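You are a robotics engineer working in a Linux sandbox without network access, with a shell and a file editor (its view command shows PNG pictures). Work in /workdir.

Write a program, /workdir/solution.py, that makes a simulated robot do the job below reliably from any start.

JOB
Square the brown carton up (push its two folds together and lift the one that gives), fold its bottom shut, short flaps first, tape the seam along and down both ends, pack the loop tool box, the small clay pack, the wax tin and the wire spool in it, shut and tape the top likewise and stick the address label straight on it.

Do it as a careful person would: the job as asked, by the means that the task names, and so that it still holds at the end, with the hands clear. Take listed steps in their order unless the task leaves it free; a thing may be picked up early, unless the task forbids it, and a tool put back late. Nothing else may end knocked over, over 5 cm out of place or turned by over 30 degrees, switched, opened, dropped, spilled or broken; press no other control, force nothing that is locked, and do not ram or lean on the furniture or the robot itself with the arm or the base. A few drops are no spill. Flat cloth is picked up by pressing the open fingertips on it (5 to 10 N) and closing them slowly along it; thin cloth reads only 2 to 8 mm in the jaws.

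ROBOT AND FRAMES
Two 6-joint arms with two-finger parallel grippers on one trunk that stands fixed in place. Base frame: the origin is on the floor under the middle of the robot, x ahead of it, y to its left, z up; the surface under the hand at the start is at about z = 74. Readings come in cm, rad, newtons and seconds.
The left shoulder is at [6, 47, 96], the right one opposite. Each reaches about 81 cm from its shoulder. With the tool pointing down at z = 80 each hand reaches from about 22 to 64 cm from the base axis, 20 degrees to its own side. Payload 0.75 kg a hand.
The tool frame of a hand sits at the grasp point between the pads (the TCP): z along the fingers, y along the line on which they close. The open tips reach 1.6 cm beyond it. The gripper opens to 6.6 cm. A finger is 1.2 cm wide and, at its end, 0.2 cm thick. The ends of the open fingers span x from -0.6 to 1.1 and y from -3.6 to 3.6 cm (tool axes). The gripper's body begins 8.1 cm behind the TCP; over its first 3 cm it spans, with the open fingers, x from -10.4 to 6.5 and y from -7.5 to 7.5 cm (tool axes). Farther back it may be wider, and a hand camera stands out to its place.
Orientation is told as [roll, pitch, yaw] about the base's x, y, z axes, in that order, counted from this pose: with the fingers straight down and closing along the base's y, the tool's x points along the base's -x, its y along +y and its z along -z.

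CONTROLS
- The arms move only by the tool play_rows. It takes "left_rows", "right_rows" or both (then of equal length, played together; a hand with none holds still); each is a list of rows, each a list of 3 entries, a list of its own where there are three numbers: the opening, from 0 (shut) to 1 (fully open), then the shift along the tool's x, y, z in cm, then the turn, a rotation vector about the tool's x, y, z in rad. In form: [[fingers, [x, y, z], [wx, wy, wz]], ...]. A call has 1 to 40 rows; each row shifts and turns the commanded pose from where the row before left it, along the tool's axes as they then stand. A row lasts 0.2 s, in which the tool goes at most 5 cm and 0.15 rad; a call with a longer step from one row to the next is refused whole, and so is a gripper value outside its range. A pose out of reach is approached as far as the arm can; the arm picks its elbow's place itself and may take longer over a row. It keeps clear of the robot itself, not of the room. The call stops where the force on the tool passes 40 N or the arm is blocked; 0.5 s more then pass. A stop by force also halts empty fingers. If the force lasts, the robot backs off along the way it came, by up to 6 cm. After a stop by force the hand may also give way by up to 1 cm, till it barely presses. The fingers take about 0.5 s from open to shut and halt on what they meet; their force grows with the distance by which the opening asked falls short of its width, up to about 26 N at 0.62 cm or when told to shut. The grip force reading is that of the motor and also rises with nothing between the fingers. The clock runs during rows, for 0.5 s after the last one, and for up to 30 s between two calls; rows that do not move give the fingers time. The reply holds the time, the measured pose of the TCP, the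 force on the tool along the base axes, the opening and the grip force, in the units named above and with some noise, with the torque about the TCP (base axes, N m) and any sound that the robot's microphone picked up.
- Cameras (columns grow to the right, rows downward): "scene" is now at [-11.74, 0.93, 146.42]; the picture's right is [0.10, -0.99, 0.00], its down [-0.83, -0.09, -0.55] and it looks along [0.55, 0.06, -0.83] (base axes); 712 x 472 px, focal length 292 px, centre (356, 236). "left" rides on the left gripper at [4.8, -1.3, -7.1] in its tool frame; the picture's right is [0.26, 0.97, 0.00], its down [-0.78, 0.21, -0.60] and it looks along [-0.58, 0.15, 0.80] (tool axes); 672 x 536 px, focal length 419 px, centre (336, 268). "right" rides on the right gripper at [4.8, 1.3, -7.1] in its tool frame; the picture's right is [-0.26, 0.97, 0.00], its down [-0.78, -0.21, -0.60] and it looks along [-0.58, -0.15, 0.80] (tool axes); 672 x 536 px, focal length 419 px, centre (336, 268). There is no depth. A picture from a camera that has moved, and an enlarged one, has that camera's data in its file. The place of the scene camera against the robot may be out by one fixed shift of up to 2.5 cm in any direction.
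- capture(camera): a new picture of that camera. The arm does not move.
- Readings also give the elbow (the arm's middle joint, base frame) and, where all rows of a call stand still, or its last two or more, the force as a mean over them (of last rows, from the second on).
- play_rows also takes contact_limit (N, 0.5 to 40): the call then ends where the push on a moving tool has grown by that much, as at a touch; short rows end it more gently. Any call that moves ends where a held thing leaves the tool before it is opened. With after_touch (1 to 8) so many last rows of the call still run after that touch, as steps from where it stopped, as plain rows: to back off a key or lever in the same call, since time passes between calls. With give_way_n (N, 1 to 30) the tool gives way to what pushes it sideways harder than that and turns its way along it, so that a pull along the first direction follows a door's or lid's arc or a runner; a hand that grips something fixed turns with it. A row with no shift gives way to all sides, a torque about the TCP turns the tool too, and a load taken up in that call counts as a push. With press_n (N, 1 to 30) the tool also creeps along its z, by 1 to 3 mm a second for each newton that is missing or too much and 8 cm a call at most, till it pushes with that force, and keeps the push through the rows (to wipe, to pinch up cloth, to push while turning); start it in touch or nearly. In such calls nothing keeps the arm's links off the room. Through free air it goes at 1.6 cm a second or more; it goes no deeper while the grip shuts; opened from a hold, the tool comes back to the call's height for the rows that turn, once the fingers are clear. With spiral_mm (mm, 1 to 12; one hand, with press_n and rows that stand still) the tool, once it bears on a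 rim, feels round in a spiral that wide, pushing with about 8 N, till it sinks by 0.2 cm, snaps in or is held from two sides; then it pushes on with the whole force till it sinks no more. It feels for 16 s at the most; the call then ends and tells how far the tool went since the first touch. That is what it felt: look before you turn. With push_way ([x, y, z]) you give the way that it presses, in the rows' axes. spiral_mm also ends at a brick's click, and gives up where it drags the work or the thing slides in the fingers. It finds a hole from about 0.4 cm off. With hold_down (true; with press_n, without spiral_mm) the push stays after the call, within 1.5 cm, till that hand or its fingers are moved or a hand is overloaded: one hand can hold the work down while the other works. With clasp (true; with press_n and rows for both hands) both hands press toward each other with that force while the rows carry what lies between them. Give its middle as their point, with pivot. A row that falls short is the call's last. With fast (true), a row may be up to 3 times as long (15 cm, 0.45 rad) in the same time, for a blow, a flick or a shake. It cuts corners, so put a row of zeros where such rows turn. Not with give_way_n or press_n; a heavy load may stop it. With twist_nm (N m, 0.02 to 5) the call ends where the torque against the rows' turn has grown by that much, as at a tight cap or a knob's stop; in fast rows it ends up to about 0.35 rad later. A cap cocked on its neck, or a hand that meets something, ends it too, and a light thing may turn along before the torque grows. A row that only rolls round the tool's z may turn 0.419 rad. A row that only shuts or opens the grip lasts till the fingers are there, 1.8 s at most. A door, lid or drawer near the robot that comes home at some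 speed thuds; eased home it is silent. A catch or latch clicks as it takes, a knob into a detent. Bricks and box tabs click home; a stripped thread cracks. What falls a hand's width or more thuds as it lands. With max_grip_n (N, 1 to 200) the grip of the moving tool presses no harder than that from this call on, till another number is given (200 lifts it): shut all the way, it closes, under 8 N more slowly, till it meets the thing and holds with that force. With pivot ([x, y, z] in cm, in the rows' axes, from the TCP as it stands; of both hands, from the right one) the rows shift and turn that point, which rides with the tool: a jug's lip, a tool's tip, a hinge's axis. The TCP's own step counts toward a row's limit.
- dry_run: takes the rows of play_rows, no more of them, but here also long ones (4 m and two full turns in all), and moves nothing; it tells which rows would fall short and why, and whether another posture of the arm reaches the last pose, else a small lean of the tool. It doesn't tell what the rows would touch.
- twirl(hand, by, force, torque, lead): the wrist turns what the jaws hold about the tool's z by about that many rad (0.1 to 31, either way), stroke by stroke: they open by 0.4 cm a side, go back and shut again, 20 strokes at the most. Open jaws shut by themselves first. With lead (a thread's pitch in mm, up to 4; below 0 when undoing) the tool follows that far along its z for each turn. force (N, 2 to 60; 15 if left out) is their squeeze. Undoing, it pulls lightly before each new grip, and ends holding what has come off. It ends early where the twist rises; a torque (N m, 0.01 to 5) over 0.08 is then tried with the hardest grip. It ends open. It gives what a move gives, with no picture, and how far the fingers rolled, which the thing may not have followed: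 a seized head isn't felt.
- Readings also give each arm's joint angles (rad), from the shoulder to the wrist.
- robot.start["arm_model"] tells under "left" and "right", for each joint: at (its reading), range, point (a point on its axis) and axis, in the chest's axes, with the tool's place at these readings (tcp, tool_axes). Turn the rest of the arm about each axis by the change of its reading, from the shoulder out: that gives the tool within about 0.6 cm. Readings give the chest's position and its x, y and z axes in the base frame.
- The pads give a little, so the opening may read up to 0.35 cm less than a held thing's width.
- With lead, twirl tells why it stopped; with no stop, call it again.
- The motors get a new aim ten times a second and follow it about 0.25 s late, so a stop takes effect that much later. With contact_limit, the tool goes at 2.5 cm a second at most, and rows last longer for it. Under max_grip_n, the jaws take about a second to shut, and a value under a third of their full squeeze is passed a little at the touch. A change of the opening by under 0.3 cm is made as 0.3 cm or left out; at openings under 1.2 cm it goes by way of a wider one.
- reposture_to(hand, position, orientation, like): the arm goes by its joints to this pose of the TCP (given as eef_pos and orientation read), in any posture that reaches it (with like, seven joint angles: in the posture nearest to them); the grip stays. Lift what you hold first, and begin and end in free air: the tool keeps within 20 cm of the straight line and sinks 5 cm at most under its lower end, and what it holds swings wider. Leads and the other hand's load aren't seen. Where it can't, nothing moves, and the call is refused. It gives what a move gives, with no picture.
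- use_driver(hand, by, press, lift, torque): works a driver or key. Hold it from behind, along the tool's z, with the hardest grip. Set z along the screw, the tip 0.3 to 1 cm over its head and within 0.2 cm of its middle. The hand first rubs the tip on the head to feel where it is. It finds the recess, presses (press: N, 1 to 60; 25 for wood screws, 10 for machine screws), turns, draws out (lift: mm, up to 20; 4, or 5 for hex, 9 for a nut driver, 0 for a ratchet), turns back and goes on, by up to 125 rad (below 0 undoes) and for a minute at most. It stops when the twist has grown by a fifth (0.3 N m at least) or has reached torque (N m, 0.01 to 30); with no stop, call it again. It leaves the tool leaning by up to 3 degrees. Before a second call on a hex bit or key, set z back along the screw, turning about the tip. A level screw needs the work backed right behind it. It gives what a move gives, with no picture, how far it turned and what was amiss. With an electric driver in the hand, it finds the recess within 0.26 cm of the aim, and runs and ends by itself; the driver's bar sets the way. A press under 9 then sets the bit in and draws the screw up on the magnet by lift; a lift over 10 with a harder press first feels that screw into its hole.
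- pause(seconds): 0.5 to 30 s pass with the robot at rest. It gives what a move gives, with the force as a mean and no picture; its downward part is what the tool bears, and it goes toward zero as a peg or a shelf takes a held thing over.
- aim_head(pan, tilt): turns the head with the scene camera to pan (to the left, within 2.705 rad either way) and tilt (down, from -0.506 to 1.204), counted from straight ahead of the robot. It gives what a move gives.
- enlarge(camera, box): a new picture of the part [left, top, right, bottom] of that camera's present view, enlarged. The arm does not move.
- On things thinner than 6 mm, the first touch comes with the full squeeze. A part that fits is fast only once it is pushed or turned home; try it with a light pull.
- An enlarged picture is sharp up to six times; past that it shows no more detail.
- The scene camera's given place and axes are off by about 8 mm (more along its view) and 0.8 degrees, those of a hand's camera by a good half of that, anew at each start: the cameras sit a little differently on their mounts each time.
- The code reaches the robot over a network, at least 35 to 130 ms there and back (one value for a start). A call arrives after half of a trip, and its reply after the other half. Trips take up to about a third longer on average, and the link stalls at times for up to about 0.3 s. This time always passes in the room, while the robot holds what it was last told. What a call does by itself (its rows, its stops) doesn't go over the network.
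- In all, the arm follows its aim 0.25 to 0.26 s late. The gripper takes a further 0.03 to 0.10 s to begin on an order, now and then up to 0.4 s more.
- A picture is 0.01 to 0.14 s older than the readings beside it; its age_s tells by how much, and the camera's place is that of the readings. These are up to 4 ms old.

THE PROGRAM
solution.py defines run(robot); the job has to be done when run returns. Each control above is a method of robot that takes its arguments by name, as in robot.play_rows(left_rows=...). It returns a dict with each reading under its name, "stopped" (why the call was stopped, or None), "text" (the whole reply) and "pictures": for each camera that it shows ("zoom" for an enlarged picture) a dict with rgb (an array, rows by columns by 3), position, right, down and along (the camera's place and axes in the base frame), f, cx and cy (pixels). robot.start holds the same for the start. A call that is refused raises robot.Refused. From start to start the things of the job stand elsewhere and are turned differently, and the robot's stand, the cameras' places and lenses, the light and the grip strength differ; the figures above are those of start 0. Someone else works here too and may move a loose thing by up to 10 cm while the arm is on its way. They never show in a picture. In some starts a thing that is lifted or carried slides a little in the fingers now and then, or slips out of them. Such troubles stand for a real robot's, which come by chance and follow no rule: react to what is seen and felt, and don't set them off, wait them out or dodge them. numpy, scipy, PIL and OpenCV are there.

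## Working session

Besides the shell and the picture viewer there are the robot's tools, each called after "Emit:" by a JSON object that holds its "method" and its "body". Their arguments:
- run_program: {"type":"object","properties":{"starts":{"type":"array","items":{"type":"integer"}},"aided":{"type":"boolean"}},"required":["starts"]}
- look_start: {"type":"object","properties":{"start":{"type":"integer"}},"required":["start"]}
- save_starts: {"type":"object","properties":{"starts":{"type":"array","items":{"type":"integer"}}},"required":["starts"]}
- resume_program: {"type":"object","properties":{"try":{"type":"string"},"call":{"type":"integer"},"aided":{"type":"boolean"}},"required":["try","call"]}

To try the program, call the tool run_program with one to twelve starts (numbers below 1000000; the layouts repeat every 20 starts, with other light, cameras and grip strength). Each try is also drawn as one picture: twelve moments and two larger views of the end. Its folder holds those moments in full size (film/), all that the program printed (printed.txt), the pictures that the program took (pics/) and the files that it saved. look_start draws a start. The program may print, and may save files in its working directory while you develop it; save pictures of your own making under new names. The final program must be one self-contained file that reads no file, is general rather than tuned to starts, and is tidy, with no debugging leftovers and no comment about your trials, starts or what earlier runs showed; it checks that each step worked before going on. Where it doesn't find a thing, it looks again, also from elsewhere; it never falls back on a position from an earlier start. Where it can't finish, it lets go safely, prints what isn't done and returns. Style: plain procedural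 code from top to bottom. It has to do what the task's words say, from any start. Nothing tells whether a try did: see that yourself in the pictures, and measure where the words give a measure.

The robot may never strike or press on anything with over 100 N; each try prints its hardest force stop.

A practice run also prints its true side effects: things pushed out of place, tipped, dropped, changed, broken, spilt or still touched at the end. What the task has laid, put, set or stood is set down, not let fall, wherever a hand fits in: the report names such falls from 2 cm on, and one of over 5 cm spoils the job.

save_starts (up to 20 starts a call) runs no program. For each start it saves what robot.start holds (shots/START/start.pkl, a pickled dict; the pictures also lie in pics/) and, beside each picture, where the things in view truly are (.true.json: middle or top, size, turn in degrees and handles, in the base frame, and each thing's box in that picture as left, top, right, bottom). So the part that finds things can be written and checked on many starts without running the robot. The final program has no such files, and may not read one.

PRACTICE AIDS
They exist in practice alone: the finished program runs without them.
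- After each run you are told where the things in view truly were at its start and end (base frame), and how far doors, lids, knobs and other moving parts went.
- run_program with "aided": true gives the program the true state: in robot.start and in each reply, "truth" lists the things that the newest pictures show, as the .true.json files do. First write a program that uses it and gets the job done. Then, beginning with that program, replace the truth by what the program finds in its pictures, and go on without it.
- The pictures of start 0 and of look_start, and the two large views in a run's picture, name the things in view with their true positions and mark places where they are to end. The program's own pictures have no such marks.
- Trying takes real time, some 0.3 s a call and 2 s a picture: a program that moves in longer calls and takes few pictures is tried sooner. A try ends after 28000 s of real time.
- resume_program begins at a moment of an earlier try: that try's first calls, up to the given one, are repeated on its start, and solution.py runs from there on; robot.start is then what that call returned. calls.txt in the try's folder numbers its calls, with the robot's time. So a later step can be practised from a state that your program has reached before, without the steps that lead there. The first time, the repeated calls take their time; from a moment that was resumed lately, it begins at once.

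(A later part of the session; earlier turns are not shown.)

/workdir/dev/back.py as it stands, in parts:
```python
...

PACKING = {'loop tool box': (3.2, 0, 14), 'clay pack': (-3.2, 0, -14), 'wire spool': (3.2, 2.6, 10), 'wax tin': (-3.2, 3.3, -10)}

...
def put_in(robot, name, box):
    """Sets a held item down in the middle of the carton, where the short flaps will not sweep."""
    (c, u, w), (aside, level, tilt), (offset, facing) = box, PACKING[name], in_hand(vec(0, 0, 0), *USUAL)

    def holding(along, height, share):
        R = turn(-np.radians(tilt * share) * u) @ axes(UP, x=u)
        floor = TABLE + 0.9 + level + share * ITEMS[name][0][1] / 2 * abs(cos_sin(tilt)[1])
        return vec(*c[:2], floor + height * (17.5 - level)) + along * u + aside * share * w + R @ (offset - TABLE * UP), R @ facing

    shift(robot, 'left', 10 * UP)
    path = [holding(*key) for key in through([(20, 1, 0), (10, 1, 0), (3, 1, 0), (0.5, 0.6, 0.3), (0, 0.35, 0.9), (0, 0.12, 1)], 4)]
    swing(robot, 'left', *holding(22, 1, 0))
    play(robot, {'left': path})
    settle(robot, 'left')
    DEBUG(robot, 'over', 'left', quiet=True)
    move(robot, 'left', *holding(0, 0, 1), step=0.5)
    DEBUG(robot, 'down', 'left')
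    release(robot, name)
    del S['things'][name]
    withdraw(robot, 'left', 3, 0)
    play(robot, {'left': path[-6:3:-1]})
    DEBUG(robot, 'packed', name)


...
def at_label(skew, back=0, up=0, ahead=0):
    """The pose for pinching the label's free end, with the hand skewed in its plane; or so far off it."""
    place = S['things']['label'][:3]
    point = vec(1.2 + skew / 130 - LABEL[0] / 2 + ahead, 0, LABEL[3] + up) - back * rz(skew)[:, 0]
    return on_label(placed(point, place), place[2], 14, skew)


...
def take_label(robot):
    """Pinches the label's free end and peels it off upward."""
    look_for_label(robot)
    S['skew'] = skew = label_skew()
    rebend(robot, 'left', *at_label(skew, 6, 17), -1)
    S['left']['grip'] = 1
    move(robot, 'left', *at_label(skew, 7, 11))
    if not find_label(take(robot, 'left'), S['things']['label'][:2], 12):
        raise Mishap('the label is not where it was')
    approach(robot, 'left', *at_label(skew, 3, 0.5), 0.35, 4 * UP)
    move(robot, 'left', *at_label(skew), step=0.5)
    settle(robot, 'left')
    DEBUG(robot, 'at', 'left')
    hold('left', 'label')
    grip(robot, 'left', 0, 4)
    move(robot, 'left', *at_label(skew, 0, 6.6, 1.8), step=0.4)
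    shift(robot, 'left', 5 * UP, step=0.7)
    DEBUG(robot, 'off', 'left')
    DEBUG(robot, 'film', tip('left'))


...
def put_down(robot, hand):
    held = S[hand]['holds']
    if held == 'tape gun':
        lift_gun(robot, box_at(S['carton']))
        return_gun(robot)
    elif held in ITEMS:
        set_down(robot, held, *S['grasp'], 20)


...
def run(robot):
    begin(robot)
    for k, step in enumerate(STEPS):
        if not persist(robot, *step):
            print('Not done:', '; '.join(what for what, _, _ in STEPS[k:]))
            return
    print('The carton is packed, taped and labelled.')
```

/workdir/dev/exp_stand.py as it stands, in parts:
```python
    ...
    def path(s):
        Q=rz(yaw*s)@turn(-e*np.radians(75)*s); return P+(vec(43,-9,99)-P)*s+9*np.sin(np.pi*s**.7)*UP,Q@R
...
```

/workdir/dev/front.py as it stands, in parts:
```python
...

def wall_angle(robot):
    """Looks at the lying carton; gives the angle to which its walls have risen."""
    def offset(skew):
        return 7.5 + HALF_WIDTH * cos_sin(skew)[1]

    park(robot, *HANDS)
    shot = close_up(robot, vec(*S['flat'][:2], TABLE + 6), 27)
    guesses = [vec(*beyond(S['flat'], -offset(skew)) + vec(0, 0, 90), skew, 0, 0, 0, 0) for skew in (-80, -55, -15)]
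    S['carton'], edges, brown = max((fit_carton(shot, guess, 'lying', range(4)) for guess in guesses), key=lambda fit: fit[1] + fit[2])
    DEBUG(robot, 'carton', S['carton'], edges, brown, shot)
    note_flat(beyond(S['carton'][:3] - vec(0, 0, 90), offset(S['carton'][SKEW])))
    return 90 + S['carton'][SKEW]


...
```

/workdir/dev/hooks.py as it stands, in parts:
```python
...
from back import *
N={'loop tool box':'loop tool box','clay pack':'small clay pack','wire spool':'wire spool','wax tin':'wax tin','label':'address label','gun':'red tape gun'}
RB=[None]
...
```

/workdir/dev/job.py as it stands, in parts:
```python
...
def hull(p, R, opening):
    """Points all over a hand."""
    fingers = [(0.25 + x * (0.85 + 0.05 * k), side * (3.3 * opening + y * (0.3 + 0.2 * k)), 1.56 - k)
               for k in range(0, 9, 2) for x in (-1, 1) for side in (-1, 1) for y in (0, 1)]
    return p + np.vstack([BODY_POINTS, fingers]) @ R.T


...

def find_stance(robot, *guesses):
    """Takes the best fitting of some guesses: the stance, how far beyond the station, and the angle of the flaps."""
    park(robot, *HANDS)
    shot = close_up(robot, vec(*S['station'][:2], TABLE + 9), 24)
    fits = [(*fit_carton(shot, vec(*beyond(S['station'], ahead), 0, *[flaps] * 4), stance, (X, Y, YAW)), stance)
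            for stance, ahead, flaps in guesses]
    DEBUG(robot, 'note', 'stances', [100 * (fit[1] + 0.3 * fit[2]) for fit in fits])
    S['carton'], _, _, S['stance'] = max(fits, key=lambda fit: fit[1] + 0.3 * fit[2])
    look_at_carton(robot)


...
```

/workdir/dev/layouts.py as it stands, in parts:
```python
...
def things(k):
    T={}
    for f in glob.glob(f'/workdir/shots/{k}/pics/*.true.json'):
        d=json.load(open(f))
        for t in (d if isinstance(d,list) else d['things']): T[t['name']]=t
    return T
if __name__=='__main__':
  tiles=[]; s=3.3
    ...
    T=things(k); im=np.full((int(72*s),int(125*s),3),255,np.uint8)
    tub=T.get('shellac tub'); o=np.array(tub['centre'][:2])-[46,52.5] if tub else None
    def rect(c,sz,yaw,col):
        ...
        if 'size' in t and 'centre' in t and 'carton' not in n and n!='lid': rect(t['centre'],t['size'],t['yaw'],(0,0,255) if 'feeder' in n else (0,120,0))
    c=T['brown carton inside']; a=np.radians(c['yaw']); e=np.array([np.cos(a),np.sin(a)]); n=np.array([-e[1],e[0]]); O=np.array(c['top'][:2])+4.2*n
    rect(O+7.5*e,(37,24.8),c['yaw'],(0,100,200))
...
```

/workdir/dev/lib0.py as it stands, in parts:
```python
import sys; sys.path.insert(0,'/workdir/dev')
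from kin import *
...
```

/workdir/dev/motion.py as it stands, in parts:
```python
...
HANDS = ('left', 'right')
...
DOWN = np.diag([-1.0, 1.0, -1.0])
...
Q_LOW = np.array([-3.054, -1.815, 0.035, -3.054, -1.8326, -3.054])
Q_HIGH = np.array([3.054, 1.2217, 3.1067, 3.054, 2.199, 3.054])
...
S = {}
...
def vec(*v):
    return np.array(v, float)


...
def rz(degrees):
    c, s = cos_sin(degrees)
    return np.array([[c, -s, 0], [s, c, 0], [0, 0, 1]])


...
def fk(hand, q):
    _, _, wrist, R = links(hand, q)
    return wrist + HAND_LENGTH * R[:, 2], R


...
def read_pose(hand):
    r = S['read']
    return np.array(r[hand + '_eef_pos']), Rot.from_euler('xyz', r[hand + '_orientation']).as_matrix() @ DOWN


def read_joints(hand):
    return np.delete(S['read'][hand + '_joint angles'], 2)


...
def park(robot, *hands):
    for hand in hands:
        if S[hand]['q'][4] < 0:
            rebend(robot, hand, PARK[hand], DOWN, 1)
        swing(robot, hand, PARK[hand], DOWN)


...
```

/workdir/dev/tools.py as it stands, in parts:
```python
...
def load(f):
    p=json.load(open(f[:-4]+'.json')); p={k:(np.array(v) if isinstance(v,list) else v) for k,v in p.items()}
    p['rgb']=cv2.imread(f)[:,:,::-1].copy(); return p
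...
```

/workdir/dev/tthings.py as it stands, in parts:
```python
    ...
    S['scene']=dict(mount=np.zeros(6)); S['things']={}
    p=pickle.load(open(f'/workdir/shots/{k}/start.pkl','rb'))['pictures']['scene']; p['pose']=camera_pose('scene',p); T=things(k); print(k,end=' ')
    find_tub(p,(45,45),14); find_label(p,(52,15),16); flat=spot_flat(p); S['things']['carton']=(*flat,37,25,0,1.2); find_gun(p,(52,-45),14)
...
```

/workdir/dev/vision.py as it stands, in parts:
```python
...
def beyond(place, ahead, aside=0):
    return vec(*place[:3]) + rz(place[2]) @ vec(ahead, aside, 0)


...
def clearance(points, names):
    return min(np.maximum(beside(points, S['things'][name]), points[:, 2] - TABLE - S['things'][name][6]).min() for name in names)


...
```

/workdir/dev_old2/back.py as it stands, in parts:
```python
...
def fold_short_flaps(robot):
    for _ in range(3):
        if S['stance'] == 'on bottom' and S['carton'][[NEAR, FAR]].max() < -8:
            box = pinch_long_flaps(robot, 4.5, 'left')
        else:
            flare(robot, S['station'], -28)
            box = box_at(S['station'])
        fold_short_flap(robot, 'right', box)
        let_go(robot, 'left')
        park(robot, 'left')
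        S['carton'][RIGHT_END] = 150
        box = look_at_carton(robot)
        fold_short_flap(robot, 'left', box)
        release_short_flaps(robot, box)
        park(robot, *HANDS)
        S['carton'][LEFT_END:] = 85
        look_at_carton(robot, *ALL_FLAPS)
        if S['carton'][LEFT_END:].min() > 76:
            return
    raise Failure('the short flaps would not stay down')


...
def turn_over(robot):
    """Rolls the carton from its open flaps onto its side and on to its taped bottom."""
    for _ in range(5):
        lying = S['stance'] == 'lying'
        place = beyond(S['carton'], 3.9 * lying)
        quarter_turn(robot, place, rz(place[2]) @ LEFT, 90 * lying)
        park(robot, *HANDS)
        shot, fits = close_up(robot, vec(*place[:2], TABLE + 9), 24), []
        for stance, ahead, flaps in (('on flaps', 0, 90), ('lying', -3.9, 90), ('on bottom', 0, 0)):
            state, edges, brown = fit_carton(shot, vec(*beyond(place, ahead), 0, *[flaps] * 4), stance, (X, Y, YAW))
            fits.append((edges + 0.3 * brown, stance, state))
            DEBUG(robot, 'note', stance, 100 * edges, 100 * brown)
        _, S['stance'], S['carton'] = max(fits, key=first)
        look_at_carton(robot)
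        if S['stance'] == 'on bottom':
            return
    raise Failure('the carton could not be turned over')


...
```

```bash
cd /workdir; cat > dev/mock.py <<'EOF'
"""logic check: ideal robot, stubbed vision"""
import sys,pickle,dis,builtins; sys.path.insert(0,'/workdir/dev')
import motion,vision,job,front,back
from back import *
from layouts import things
MODS=(motion,vision,job,front,back)
def undefined():
    for m in MODS:
        def walk(c):
            for i in dis.get_instructions(c):
                if i.opname in('LOAD_GLOBAL',) and not hasattr(m,i.argval) and not hasattr(builtins,i.argval): print('UNDEFINED',m.__name__,c.co_name,i.argval)
            for k in c.co_consts:
                if hasattr(k,'co_code'): walk(k)
        walk(compile(open(m.__file__).read(),m.__file__,'exec'))
def why(q):
    o={f'lo{i}':q[i]-Q_LOW[i] for i in range(6)}|{f'hi{i}':Q_HIGH[i]-q[i] for i in range(6)}|{'reach':q[2]-.45,'sing':abs(q[4])-.15,'bent':2-q[4]}
    k=min(o,key=o.get); return o[k],k
class Rb:
    class Refused(Exception): pass
    def __init__(s,k):
        s.start=pickle.load(open(f'/workdir/shots/{k}/start.pkl','rb')); s.n=0; s.rows=0
    def rep(s):
        r=dict(stopped=None,text=''); s.n+=1
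        for h in HANDS:
            if 'q' not in S[h]: return s.start
            q=S[h]['q']; p,R=fk(h,q); held=S[h]['holds']
            r.update({h+'_eef_pos':p,h+'_orientation':Rot.from_matrix(R@DOWN.T).as_euler('xyz'),h+'_joint angles':np.insert(q,2,0),h+'_width':{'flap':.3,'tape gun':2.2,'label':0}.get(held,3.5 if held else S[h]['grip']*6.6)})
        return r
    def play_rows(s,**k): s.rows+=len(k.get('left_rows',k.get('right_rows'))); return s.rep()
    def reposture_to(s,hand,like,**k):
        if 'q' in S[hand]: S[hand]['q']=np.delete(like,2)
        return s.rep() if all('q' in S.get(h,{}) for h in HANDS) else s.start
    def pause(s,**k): return s.rep()
W={}
def setall(**k):
    for m in MODS:
        for n,f in k.items(): setattr(m,n,f)
cmd=motion.command
def command(h,q):
    s=why(q)
    if np.abs(q-S[h]['q']).max()>1: s=min(s,(-1,'spin'))
    fr=sys._getframe(2)
    while fr.f_code.co_name in('move','shift','swing','approach','withdraw','settle','grip','press','roll_on','both','steer'): fr=fr.f_back
    key=(fr.f_code.co_name,h); W[key]=min(W.get(key,(9,'')),s); return cmd(h,q)
def sim(k):
    T=things(k); N={'loop tool box':'loop tool box','clay pack':'small clay pack','wire spool':'wire spool','wax tin':'wax tin'}
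    ox,oy=np.array(T['shellac tub']['centre'][:2])-[46,52.5]
    c=T['brown carton inside']; e=rz(c['yaw']); flat=vec(*(np.array(c['top'][:2])+4.2*e[:2,1]+7.5*e[:2,0]),c['yaw'])
    def cal(r): S['scene']={}; park(r,*HANDS); return flat
    def fi(shot,name,*a):
        if name not in S['things']: t=T.get(N[name],dict(centre=[64+ox,35+oy],yaw=0)); S['things'][name]=(*t['centre'][:2],t['yaw'],*ITEMS[name][0])
        return True
    def fl(*a):
        t=T['address label']; p=vec(*t['centre'][:2],(t['yaw']+90)%180-90); S['things'].update(label=(*p,*LABEL),feeder=(*beyond(p,2),*FEEDER)); return True
    def fg(*a):
        p=S['gun']=vec(39.6+ox,-40.6+oy,10); S['things'].update({n:(*beyond(p,*o),*s) for n,(o,s,_) in GUN.items()}); return True
    def ft(*a): S['things']['tub']=(46+ox,52.5+oy,0,*TUB)
    def fc(shot,g,stance,free):
        g=g.copy(); f=sys._getframe(2).f_code.co_name if sys._getframe(1).f_code.co_name=='<genexpr>' else sys._getframe(1).f_code.co_name
        if f in('wall_angle','<genexpr>','max'): return g,1-abs(g[3]+15)/200,1
        if f=='find_stance': return g,float(stance==['on flaps','lying','on bottom'][S['attempt']]),1
        return g,1,1
    wa=front.__dict__.setdefault('wa0',front.wall_angle)
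    def wang(r): wa(r); S['flat']=S['goal']; S['carton'][3]=0; S['carton'][:3]=beyond(S['goal'],-7.5)+vec(0,0,90); return [0,70,86][S['attempt']]
    setall(calibrate=cal,find_item=fi,find_label=fl,find_gun=fg,find_tub=ft,fit_carton=fc,take=lambda *a:{},close_up=lambda *a:{},table_edge=lambda s:26+ox,
           find_flat=lambda r,g:flat if S.setdefault('ff',[]).append(1) or len(S['ff'])==1 else S['goal'],covered=lambda *a:(1,1),item_colour=lambda *a:0,shows_tape=lambda *a:True,command=command,wall_angle=wang)
    W.clear(); r=Rb(k); run(r); print(k,'calls',r.n,'rows',r.rows,'skew',S.get('skew'),' '.join(f'{a}/{h[0]}:{v[1]}{v[0]:.2f}' for (a,h),v in W.items() if v[0]<0))
if __name__=='__main__':
    undefined()
    for k in eval(sys.argv[1]): sim(k)
EOF
time python3 dev/mock.py "[6]"
```

```text
The carton is packed, taped and labelled.
6 calls 445 rows 4281 skew -15 
real	0m5.182s
user	0m5.315s
sys	0m0.052s
```

```bash
cd /workdir; time python3 dev/mock.py "range(20)" 2>&1 | grep -v "is packed" | cut -c1-260
```

```text
0 calls 447 rows 4372 skew -45 sight_item/l:reach-0.06 overbend/r:reach-0.25
Traceback (most recent call last):
  File "/workdir/dev/mock.py", line 70, in <module>
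    for k in eval(sys.argv[1]): sim(k)
                                ~~~^^^
  File "/workdir/dev/mock.py", line 47, in sim
    ox,oy=np.array(T['shellac tub']['centre'][:2])-[46,52.5]
                   ~^^^^^^^^^^^^^^^
KeyError: 'shellac tub'
real	0m5.253s
user	0m5.432s
sys	0m0.026s
```

```bash
cd /workdir; python3 - <<'EOF'
import sys; sys.path.insert(0,'dev')
from layouts import things
for k in (0,1,2,3):
    T=things(k); print(k,{n:t.get('centre',[0,0])[:2] for n,t in T.items() if 'carton' not in n})
EOF
```

```text
0 {'loop tool box': [46.4, 32.8], 'small clay pack': [29.3, 13.8], 'wax tin': [46.7, 15.9], 'wire spool': [64.1, 35.3], 'address label': [60.9, 23.7], 'lid': [46.0, 52.5], 'shellac tub': [46.0, 52.5], 'label feeder': [63.5, 23.1]}
1 {'loop tool box': [43.2, 26.8], 'small clay pack': [36.1, 14.3], 'wax tin': [32.1, 5.7], 'wire spool': [56.7, 23.4], 'address label': [59.7, 6.8], 'lid': [46.0, 42.5]}
2 {'loop tool box': [50.3, 21.0], 'small clay pack': [46.2, 11.0], 'wax tin': [44.5, 29.7], 'wire spool': [63.4, 33.4], 'address label': [63.4, 15.1], 'lid': [51.0, 42.5], 'shellac tub': [51.0, 42.5]}
3 {'loop tool box': [35.9, 27.6], 'small clay pack': [49.7, 19.0], 'wax tin': [47.7, 9.2], 'wire spool': [40.6, 11.6], 'address label': [62.2, 14.0], 'lid': [46.0, 42.5]}
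```

```bash
cd /workdir; sed -i "s/T\['shellac tub'\]\['centre'\]/T.get('lid',T.get('shellac tub'))['centre']/" dev/mock.py; time python3 dev/mock.py "range(20)" 2>&1 | grep -v "is packed" | cut -c1-260
```

```text
0 calls 447 rows 4372 skew -45 sight_item/l:reach-0.06 overbend/r:reach-0.25
1 calls 460 rows 4393 skew 0 
2 calls 445 rows 4295 skew 0 
3 calls 445 rows 4282 skew 0 take_label/l:hi1-0.01
4 calls 460 rows 4433 skew -45 
5 calls 445 rows 4275 skew -30 
6 calls 445 rows 4281 skew -15 
7 calls 460 rows 4407 skew -45 
8 calls 461 rows 4479 skew -30 take_label/l:hi1-0.29 lay_label/l:reach-0.19
9 calls 445 rows 4256 skew -45 push_open/l:sing-0.02
10 calls 447 rows 4388 skew -45 take_label/l:hi1-0.07
11 calls 460 rows 4375 skew -45 lay_label/l:hi5-0.04
12 calls 445 rows 4296 skew -15 
13 calls 460 rows 4466 skew -45 take_label/l:hi1-0.12
14 calls 460 rows 4388 skew 0 sight_item/l:reach-0.16
15 calls 445 rows 4316 skew -30 take_label/l:hi1-0.30 lay_label/l:reach-0.19
16 calls 460 rows 4403 skew -45 
17 calls 460 rows 4371 skew -30 
18 calls 461 rows 4412 skew -30 
19 calls 445 rows 4311 skew -15 sight_item/l:reach-0.25 put_in/l:reach-0.04
real	1m45.401s
user	1m45.459s
sys	0m0.068s
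```

```bash
cd /workdir; cat > /tmp/l.py <<'EOF'
import sys; sys.path.insert(0,'/workdir/dev')
from mock import *
for k in range(20):
    T=things(k); ox,oy=np.array(T.get('lid',T.get('shellac tub'))['centre'][:2])-[46,52.5]
    S.clear(); st=vec(np.clip(26+ox+6.5,33.5,37),-10.4,11)
    t=T['address label']; p=vec(*t['centre'][:2],(t['yaw']+90)%180-90)
    S['things']=dict(label=(*p,*LABEL),tub=(46+ox,52.5+oy,0,*TUB),carton=(*st,16,23,0,10.1))
    o=[]
    for skew in range(15,-61,-15):
        path = [at_label(skew), at_label(skew, 3, 0.5), at_label(skew, 4, 4.5), at_label(skew, 0, 11, 2)]
        rooms=[min(clearance(hull(*point, 0.35), [n]) for point in path) for n in('carton','tub')]
        w=min(why(ik('left',*q,-1)) for q in path)
        o.append(f'{skew}:{min(rooms):4.1f}{"ct"[int(np.argmin(rooms))]} {w[1]}{w[0]:.2f}'.ljust(20))
    print(k,p.round(0),''.join(o))
EOF
python3 /tmp/l.py
```

```text
0 [61. 24. 76.] 15: 9.8c lo4-0.48   0: 6.0c hi1-0.29    -15: 4.9c hi1-0.30  -30: 1.7c hi1-0.07  -45: 1.9c hi10.13   -60: 7.5c hi10.23   
1 [ 60.   7. -80.] 15: 3.0t hi10.29    0: 3.2t hi10.18     -15: 8.1t hi1-0.02  -30:12.2t hi1-0.31  -45:15.9t hi1-0.31  -60:19.3t lo4-0.34  
2 [ 63.  15. -78.] 15:-1.6t hi10.28    0:-1.1t hi10.15     -15: 2.4t hi1-0.09  -30: 5.7t hi1-0.31  -45: 9.5t hi1-0.31  -60:12.0t lo4-0.43  
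3 [ 62.  14. -90.] 15: 1.8t hi10.19    0: 6.3t hi1-0.01    -15: 9.7t hi1-0.30  -30:13.6t hi1-0.30  -45:16.1t lo4-0.36  -60:18.7t lo4-0.57  
4 [58. 19. 76.] 15: 6.6c lo4-0.54   0: 3.2c lo4-0.34    -15: 1.9c hi1-0.30  -30:-0.8c hi1-0.31  -45:-0.9c hi10.07   -60: 3.5c hi10.19   
5 [ 55.  15. -67.] 15: 1.5t hi10.49    0: 0.2t hi10.44     -15: 1.6t hi10.34   -30: 7.0t hi10.20   -45: 9.8t hi1-0.02  -60:13.7t hi1-0.35  
6 [ 55.  20. -83.] 15:-1.6t hi10.42    0: 2.4t hi10.32     -15: 5.0t hi10.18   -30: 8.9t hi1-0.09  -45:12.0t lo4-0.34  -60:14.5t lo4-0.54  
7 [ 54.  18. -54.] 15: 0.9t hi10.54    0:-0.8t hi10.52     -15:-1.2t hi10.46   -30:-0.9t hi10.36   -45: 3.7t hi10.22   -60: 6.7t lo4-0.02  
8 [57.  7. 85.] 15: 6.4c lo4-0.74   0: 2.3c lo4-0.55    -15:-0.9c lo4-0.36  -30:-2.6c hi1-0.29  -45:-3.0c hi1-0.31  -60:-3.5c hi1-0.34  
9 [ 49.  17. -65.] 15: 1.4t hi10.55    0:-0.8t hi10.52     -15:-1.0t hi10.45   -30: 0.6t hi10.35   -45: 4.4t lo40.14   -60: 7.8t lo4-0.14  
10 [57. 21. 89.] 15: 9.8c lo4-0.69   0: 5.6c lo4-0.50    -15: 2.4c lo4-0.31  -30: 1.3c hi1-0.31  -45:-1.4c hi1-0.07  -60:-0.1c hi10.12   
11 [64. 23. 75.] 15: 9.4c lo4-0.45   0: 5.6c hi1-0.28    -15: 4.4c hi1-0.30  -30: 1.3c hi1-0.32  -45: 1.5c hi10.05   -60: 7.2c hi10.17   
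12 [ 60.  14. -76.] 15: 1.2t hi10.36    0: 1.4t hi10.27     -15: 5.5t hi10.11   -30: 9.7t hi1-0.31  -45:13.3t hi1-0.32  -60:16.9t lo4-0.38  
13 [60. 21. 86.] 15:12.7c lo4-0.62   0: 8.2c lo4-0.43    -15: 4.8c hi1-0.29  -30: 3.2c hi1-0.31  -45: 0.5c hi1-0.12  -60: 0.7c hi10.09   
14 [ 58.  15. -90.] 15:-1.4t hi10.29    0: 2.5t hi10.16     -15: 5.5t hi1-0.11  -30: 9.4t hi1-0.31  -45:12.1t lo4-0.37  -60:14.7t lo4-0.57  
15 [56. 12. 84.] 15: 5.3c lo4-0.71   0: 1.2c lo4-0.53    -15:-1.6c lo4-0.33  -30:-2.6c hi1-0.30  -45:-2.6c hi1-0.32  -60:-3.0c hi1-0.06  
16 [47. 13. 75.] 15:-2.2c lo4-0.68   0:-2.3c lo4-0.50    -15:-5.3c lo4-0.31  -30:-5.4c hi1-0.26  -45:-4.2c hi10.10   -60:-2.9c hi10.21   
17 [ 57.  13. -70.] 15:-0.8t hi10.43    0:-1.1t hi10.36     -15:-0.4t hi10.25   -30: 3.9t hi10.07   -45: 7.2t hi1-0.33  -60:10.9t hi1-0.33  
18 [ 60.   9. -62.] 15: 3.8t hi10.39    0: 1.4t hi10.34     -15: 1.6t hi10.24   -30: 5.4t hi10.06   -45: 9.8t hi1-0.33  -60:13.3t hi1-0.33  
19 [ 54.  15. -76.] 15:-0.2t hi10.47    0:-0.1t hi10.40     -15: 3.9t hi10.29   -30: 8.1t hi10.12   -45:11.7t hi1-0.30  -60:15.3t lo4-0.37  
```

```bash
cd /workdir; sed -i "s/(t\['yaw'\]+90)%180-90/t['yaw']%180-90/" /tmp/l.py dev/mock.py; python3 /tmp/l.py
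```

```text
0 [ 61.  24. -14.] 15:11.3t hi10.47    0: 7.8t hi10.51     -15: 3.5t hi10.51   -30: 2.2t hi10.47   -45:-0.8t hi10.39   -60:-1.3t hi10.28   
1 [60.  7. 10.] 15:-1.2c hi1-0.09   0:-1.5c hi10.15     -15:-0.6c hi10.28   -30: 2.4c hi10.34   -45: 5.4c hi10.35   -60: 7.8c hi10.31   
2 [63. 15. 12.] 15:-0.1c hi10.09    0: 2.4c hi10.25     -15: 6.2c hi10.35   -30: 7.6t hi10.38   -45: 3.7t hi10.38   -60: 2.1t hi10.33   
3 [62. 14.  0.] 15: 3.8c hi10.24    0: 5.6c hi10.35     -15: 7.8t hi10.40   -30: 4.1t hi10.41   -45: 3.6t hi10.38   -60: 0.0t hi10.30   
4 [ 58.  19. -14.] 15: 5.9t hi10.46    0: 3.0t hi10.50     -15:-1.0t hi10.51   -30:-2.7t hi10.48   -45:-3.3t hi10.42   -60:-3.9t hi10.32   
5 [55. 15. 23.] 15:-1.7c hi10.09    0:-1.0c hi10.26     -15: 2.8c hi10.37   -30: 5.6c hi10.43   -45: 8.1c hi10.45   -60: 8.7t hi10.43   
6 [55. 20.  7.] 15: 5.3c hi10.37    0: 9.4c hi10.46     -15: 9.4t hi10.51   -30: 5.3t hi10.52   -45: 2.3t hi10.49   -60: 1.4t hi10.44   
7 [54. 18. 36.] 15:-1.0c hi1-0.02   0:-0.3c hi10.21     -15: 2.1c hi10.33   -30: 5.7c hi10.41   -45: 8.2c hi10.45   -60: 8.9t hi10.44   
8 [57.  7. -5.] 15:-1.6c hi10.22    0: 0.2c hi10.34     -15: 3.2c hi10.40   -30: 4.7t hi10.42   -45: 3.1t hi10.39   -60: 0.0t hi10.32   
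9 [49. 17. 25.] 15:-2.1c lo40.16    0: 1.1c hi10.33     -15: 4.8c hi10.43   -30: 7.3c hi10.48   -45:10.0c hi10.49   -60: 8.2t lo40.45   
10 [57. 21. -1.] 15: 8.5c hi10.42    0: 9.8t hi10.49     -15: 5.7t hi10.52   -30: 1.9t hi10.52   -45: 1.9t hi10.47   -60:-2.1t hi10.40   
11 [ 64.  23. -15.] 15: 6.8t hi10.43    0: 3.6t sing0.44    -15:-0.6t hi10.46   -30:-1.0t hi10.41   -45:-3.2t hi10.33   -60:-3.5t hi10.20   
12 [60. 14. 14.] 15:-0.6c hi10.11    0: 2.0c hi10.27     -15: 4.5c hi10.36   -30: 8.1c hi10.41   -45: 9.8t hi10.41   -60: 8.5t hi10.37   
13 [60. 21. -4.] 15: 9.9c hi10.40    0: 8.7t hi10.47     -15: 4.6t hi10.50   -30: 0.8t hi10.48   -45: 1.1t hi10.43   -60:-3.1t hi10.34   
14 [58. 15.  0.] 15: 2.3c hi10.32    0: 6.3c hi10.41     -15: 7.9t hi10.46   -30: 3.7t hi10.47   -45: 1.0t hi10.44   -60:-0.3t hi10.37   
15 [56. 12. -6.] 15: 1.4c hi10.34    0: 4.7c hi10.43     -15: 7.2c hi10.47   -30: 4.9t hi10.47   -45: 3.7t hi10.44   -60: 0.0t hi10.37   
16 [ 47.  13. -15.] 15: 5.8c hi10.48    0: 8.3c hi10.54     -15: 9.4t hi10.56   -30: 5.7t hi10.54   -45: 2.1t hi10.50   -60: 1.8t hi10.44   
17 [57. 13. 20.] 15:-1.2c hi10.02    0: 0.2c hi10.22     -15: 1.4c hi10.33   -30: 4.7c hi10.40   -45: 7.3c hi10.41   -60: 5.1t hi10.39   
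18 [60.  9. 28.] 15:-0.9c hi1-0.30   0:-0.9c hi1-0.16    -15:-0.9c hi10.12   -30: 0.6c hi10.24   -45: 2.3c hi10.30   -60: 5.7c hi10.31   
19 [54. 15. 14.] 15:-1.2c hi10.23    0: 2.3c hi10.36     -15: 5.3c hi10.44   -30: 7.8c hi10.48   -45: 9.1t hi10.48   -60: 7.3t hi10.44   
```

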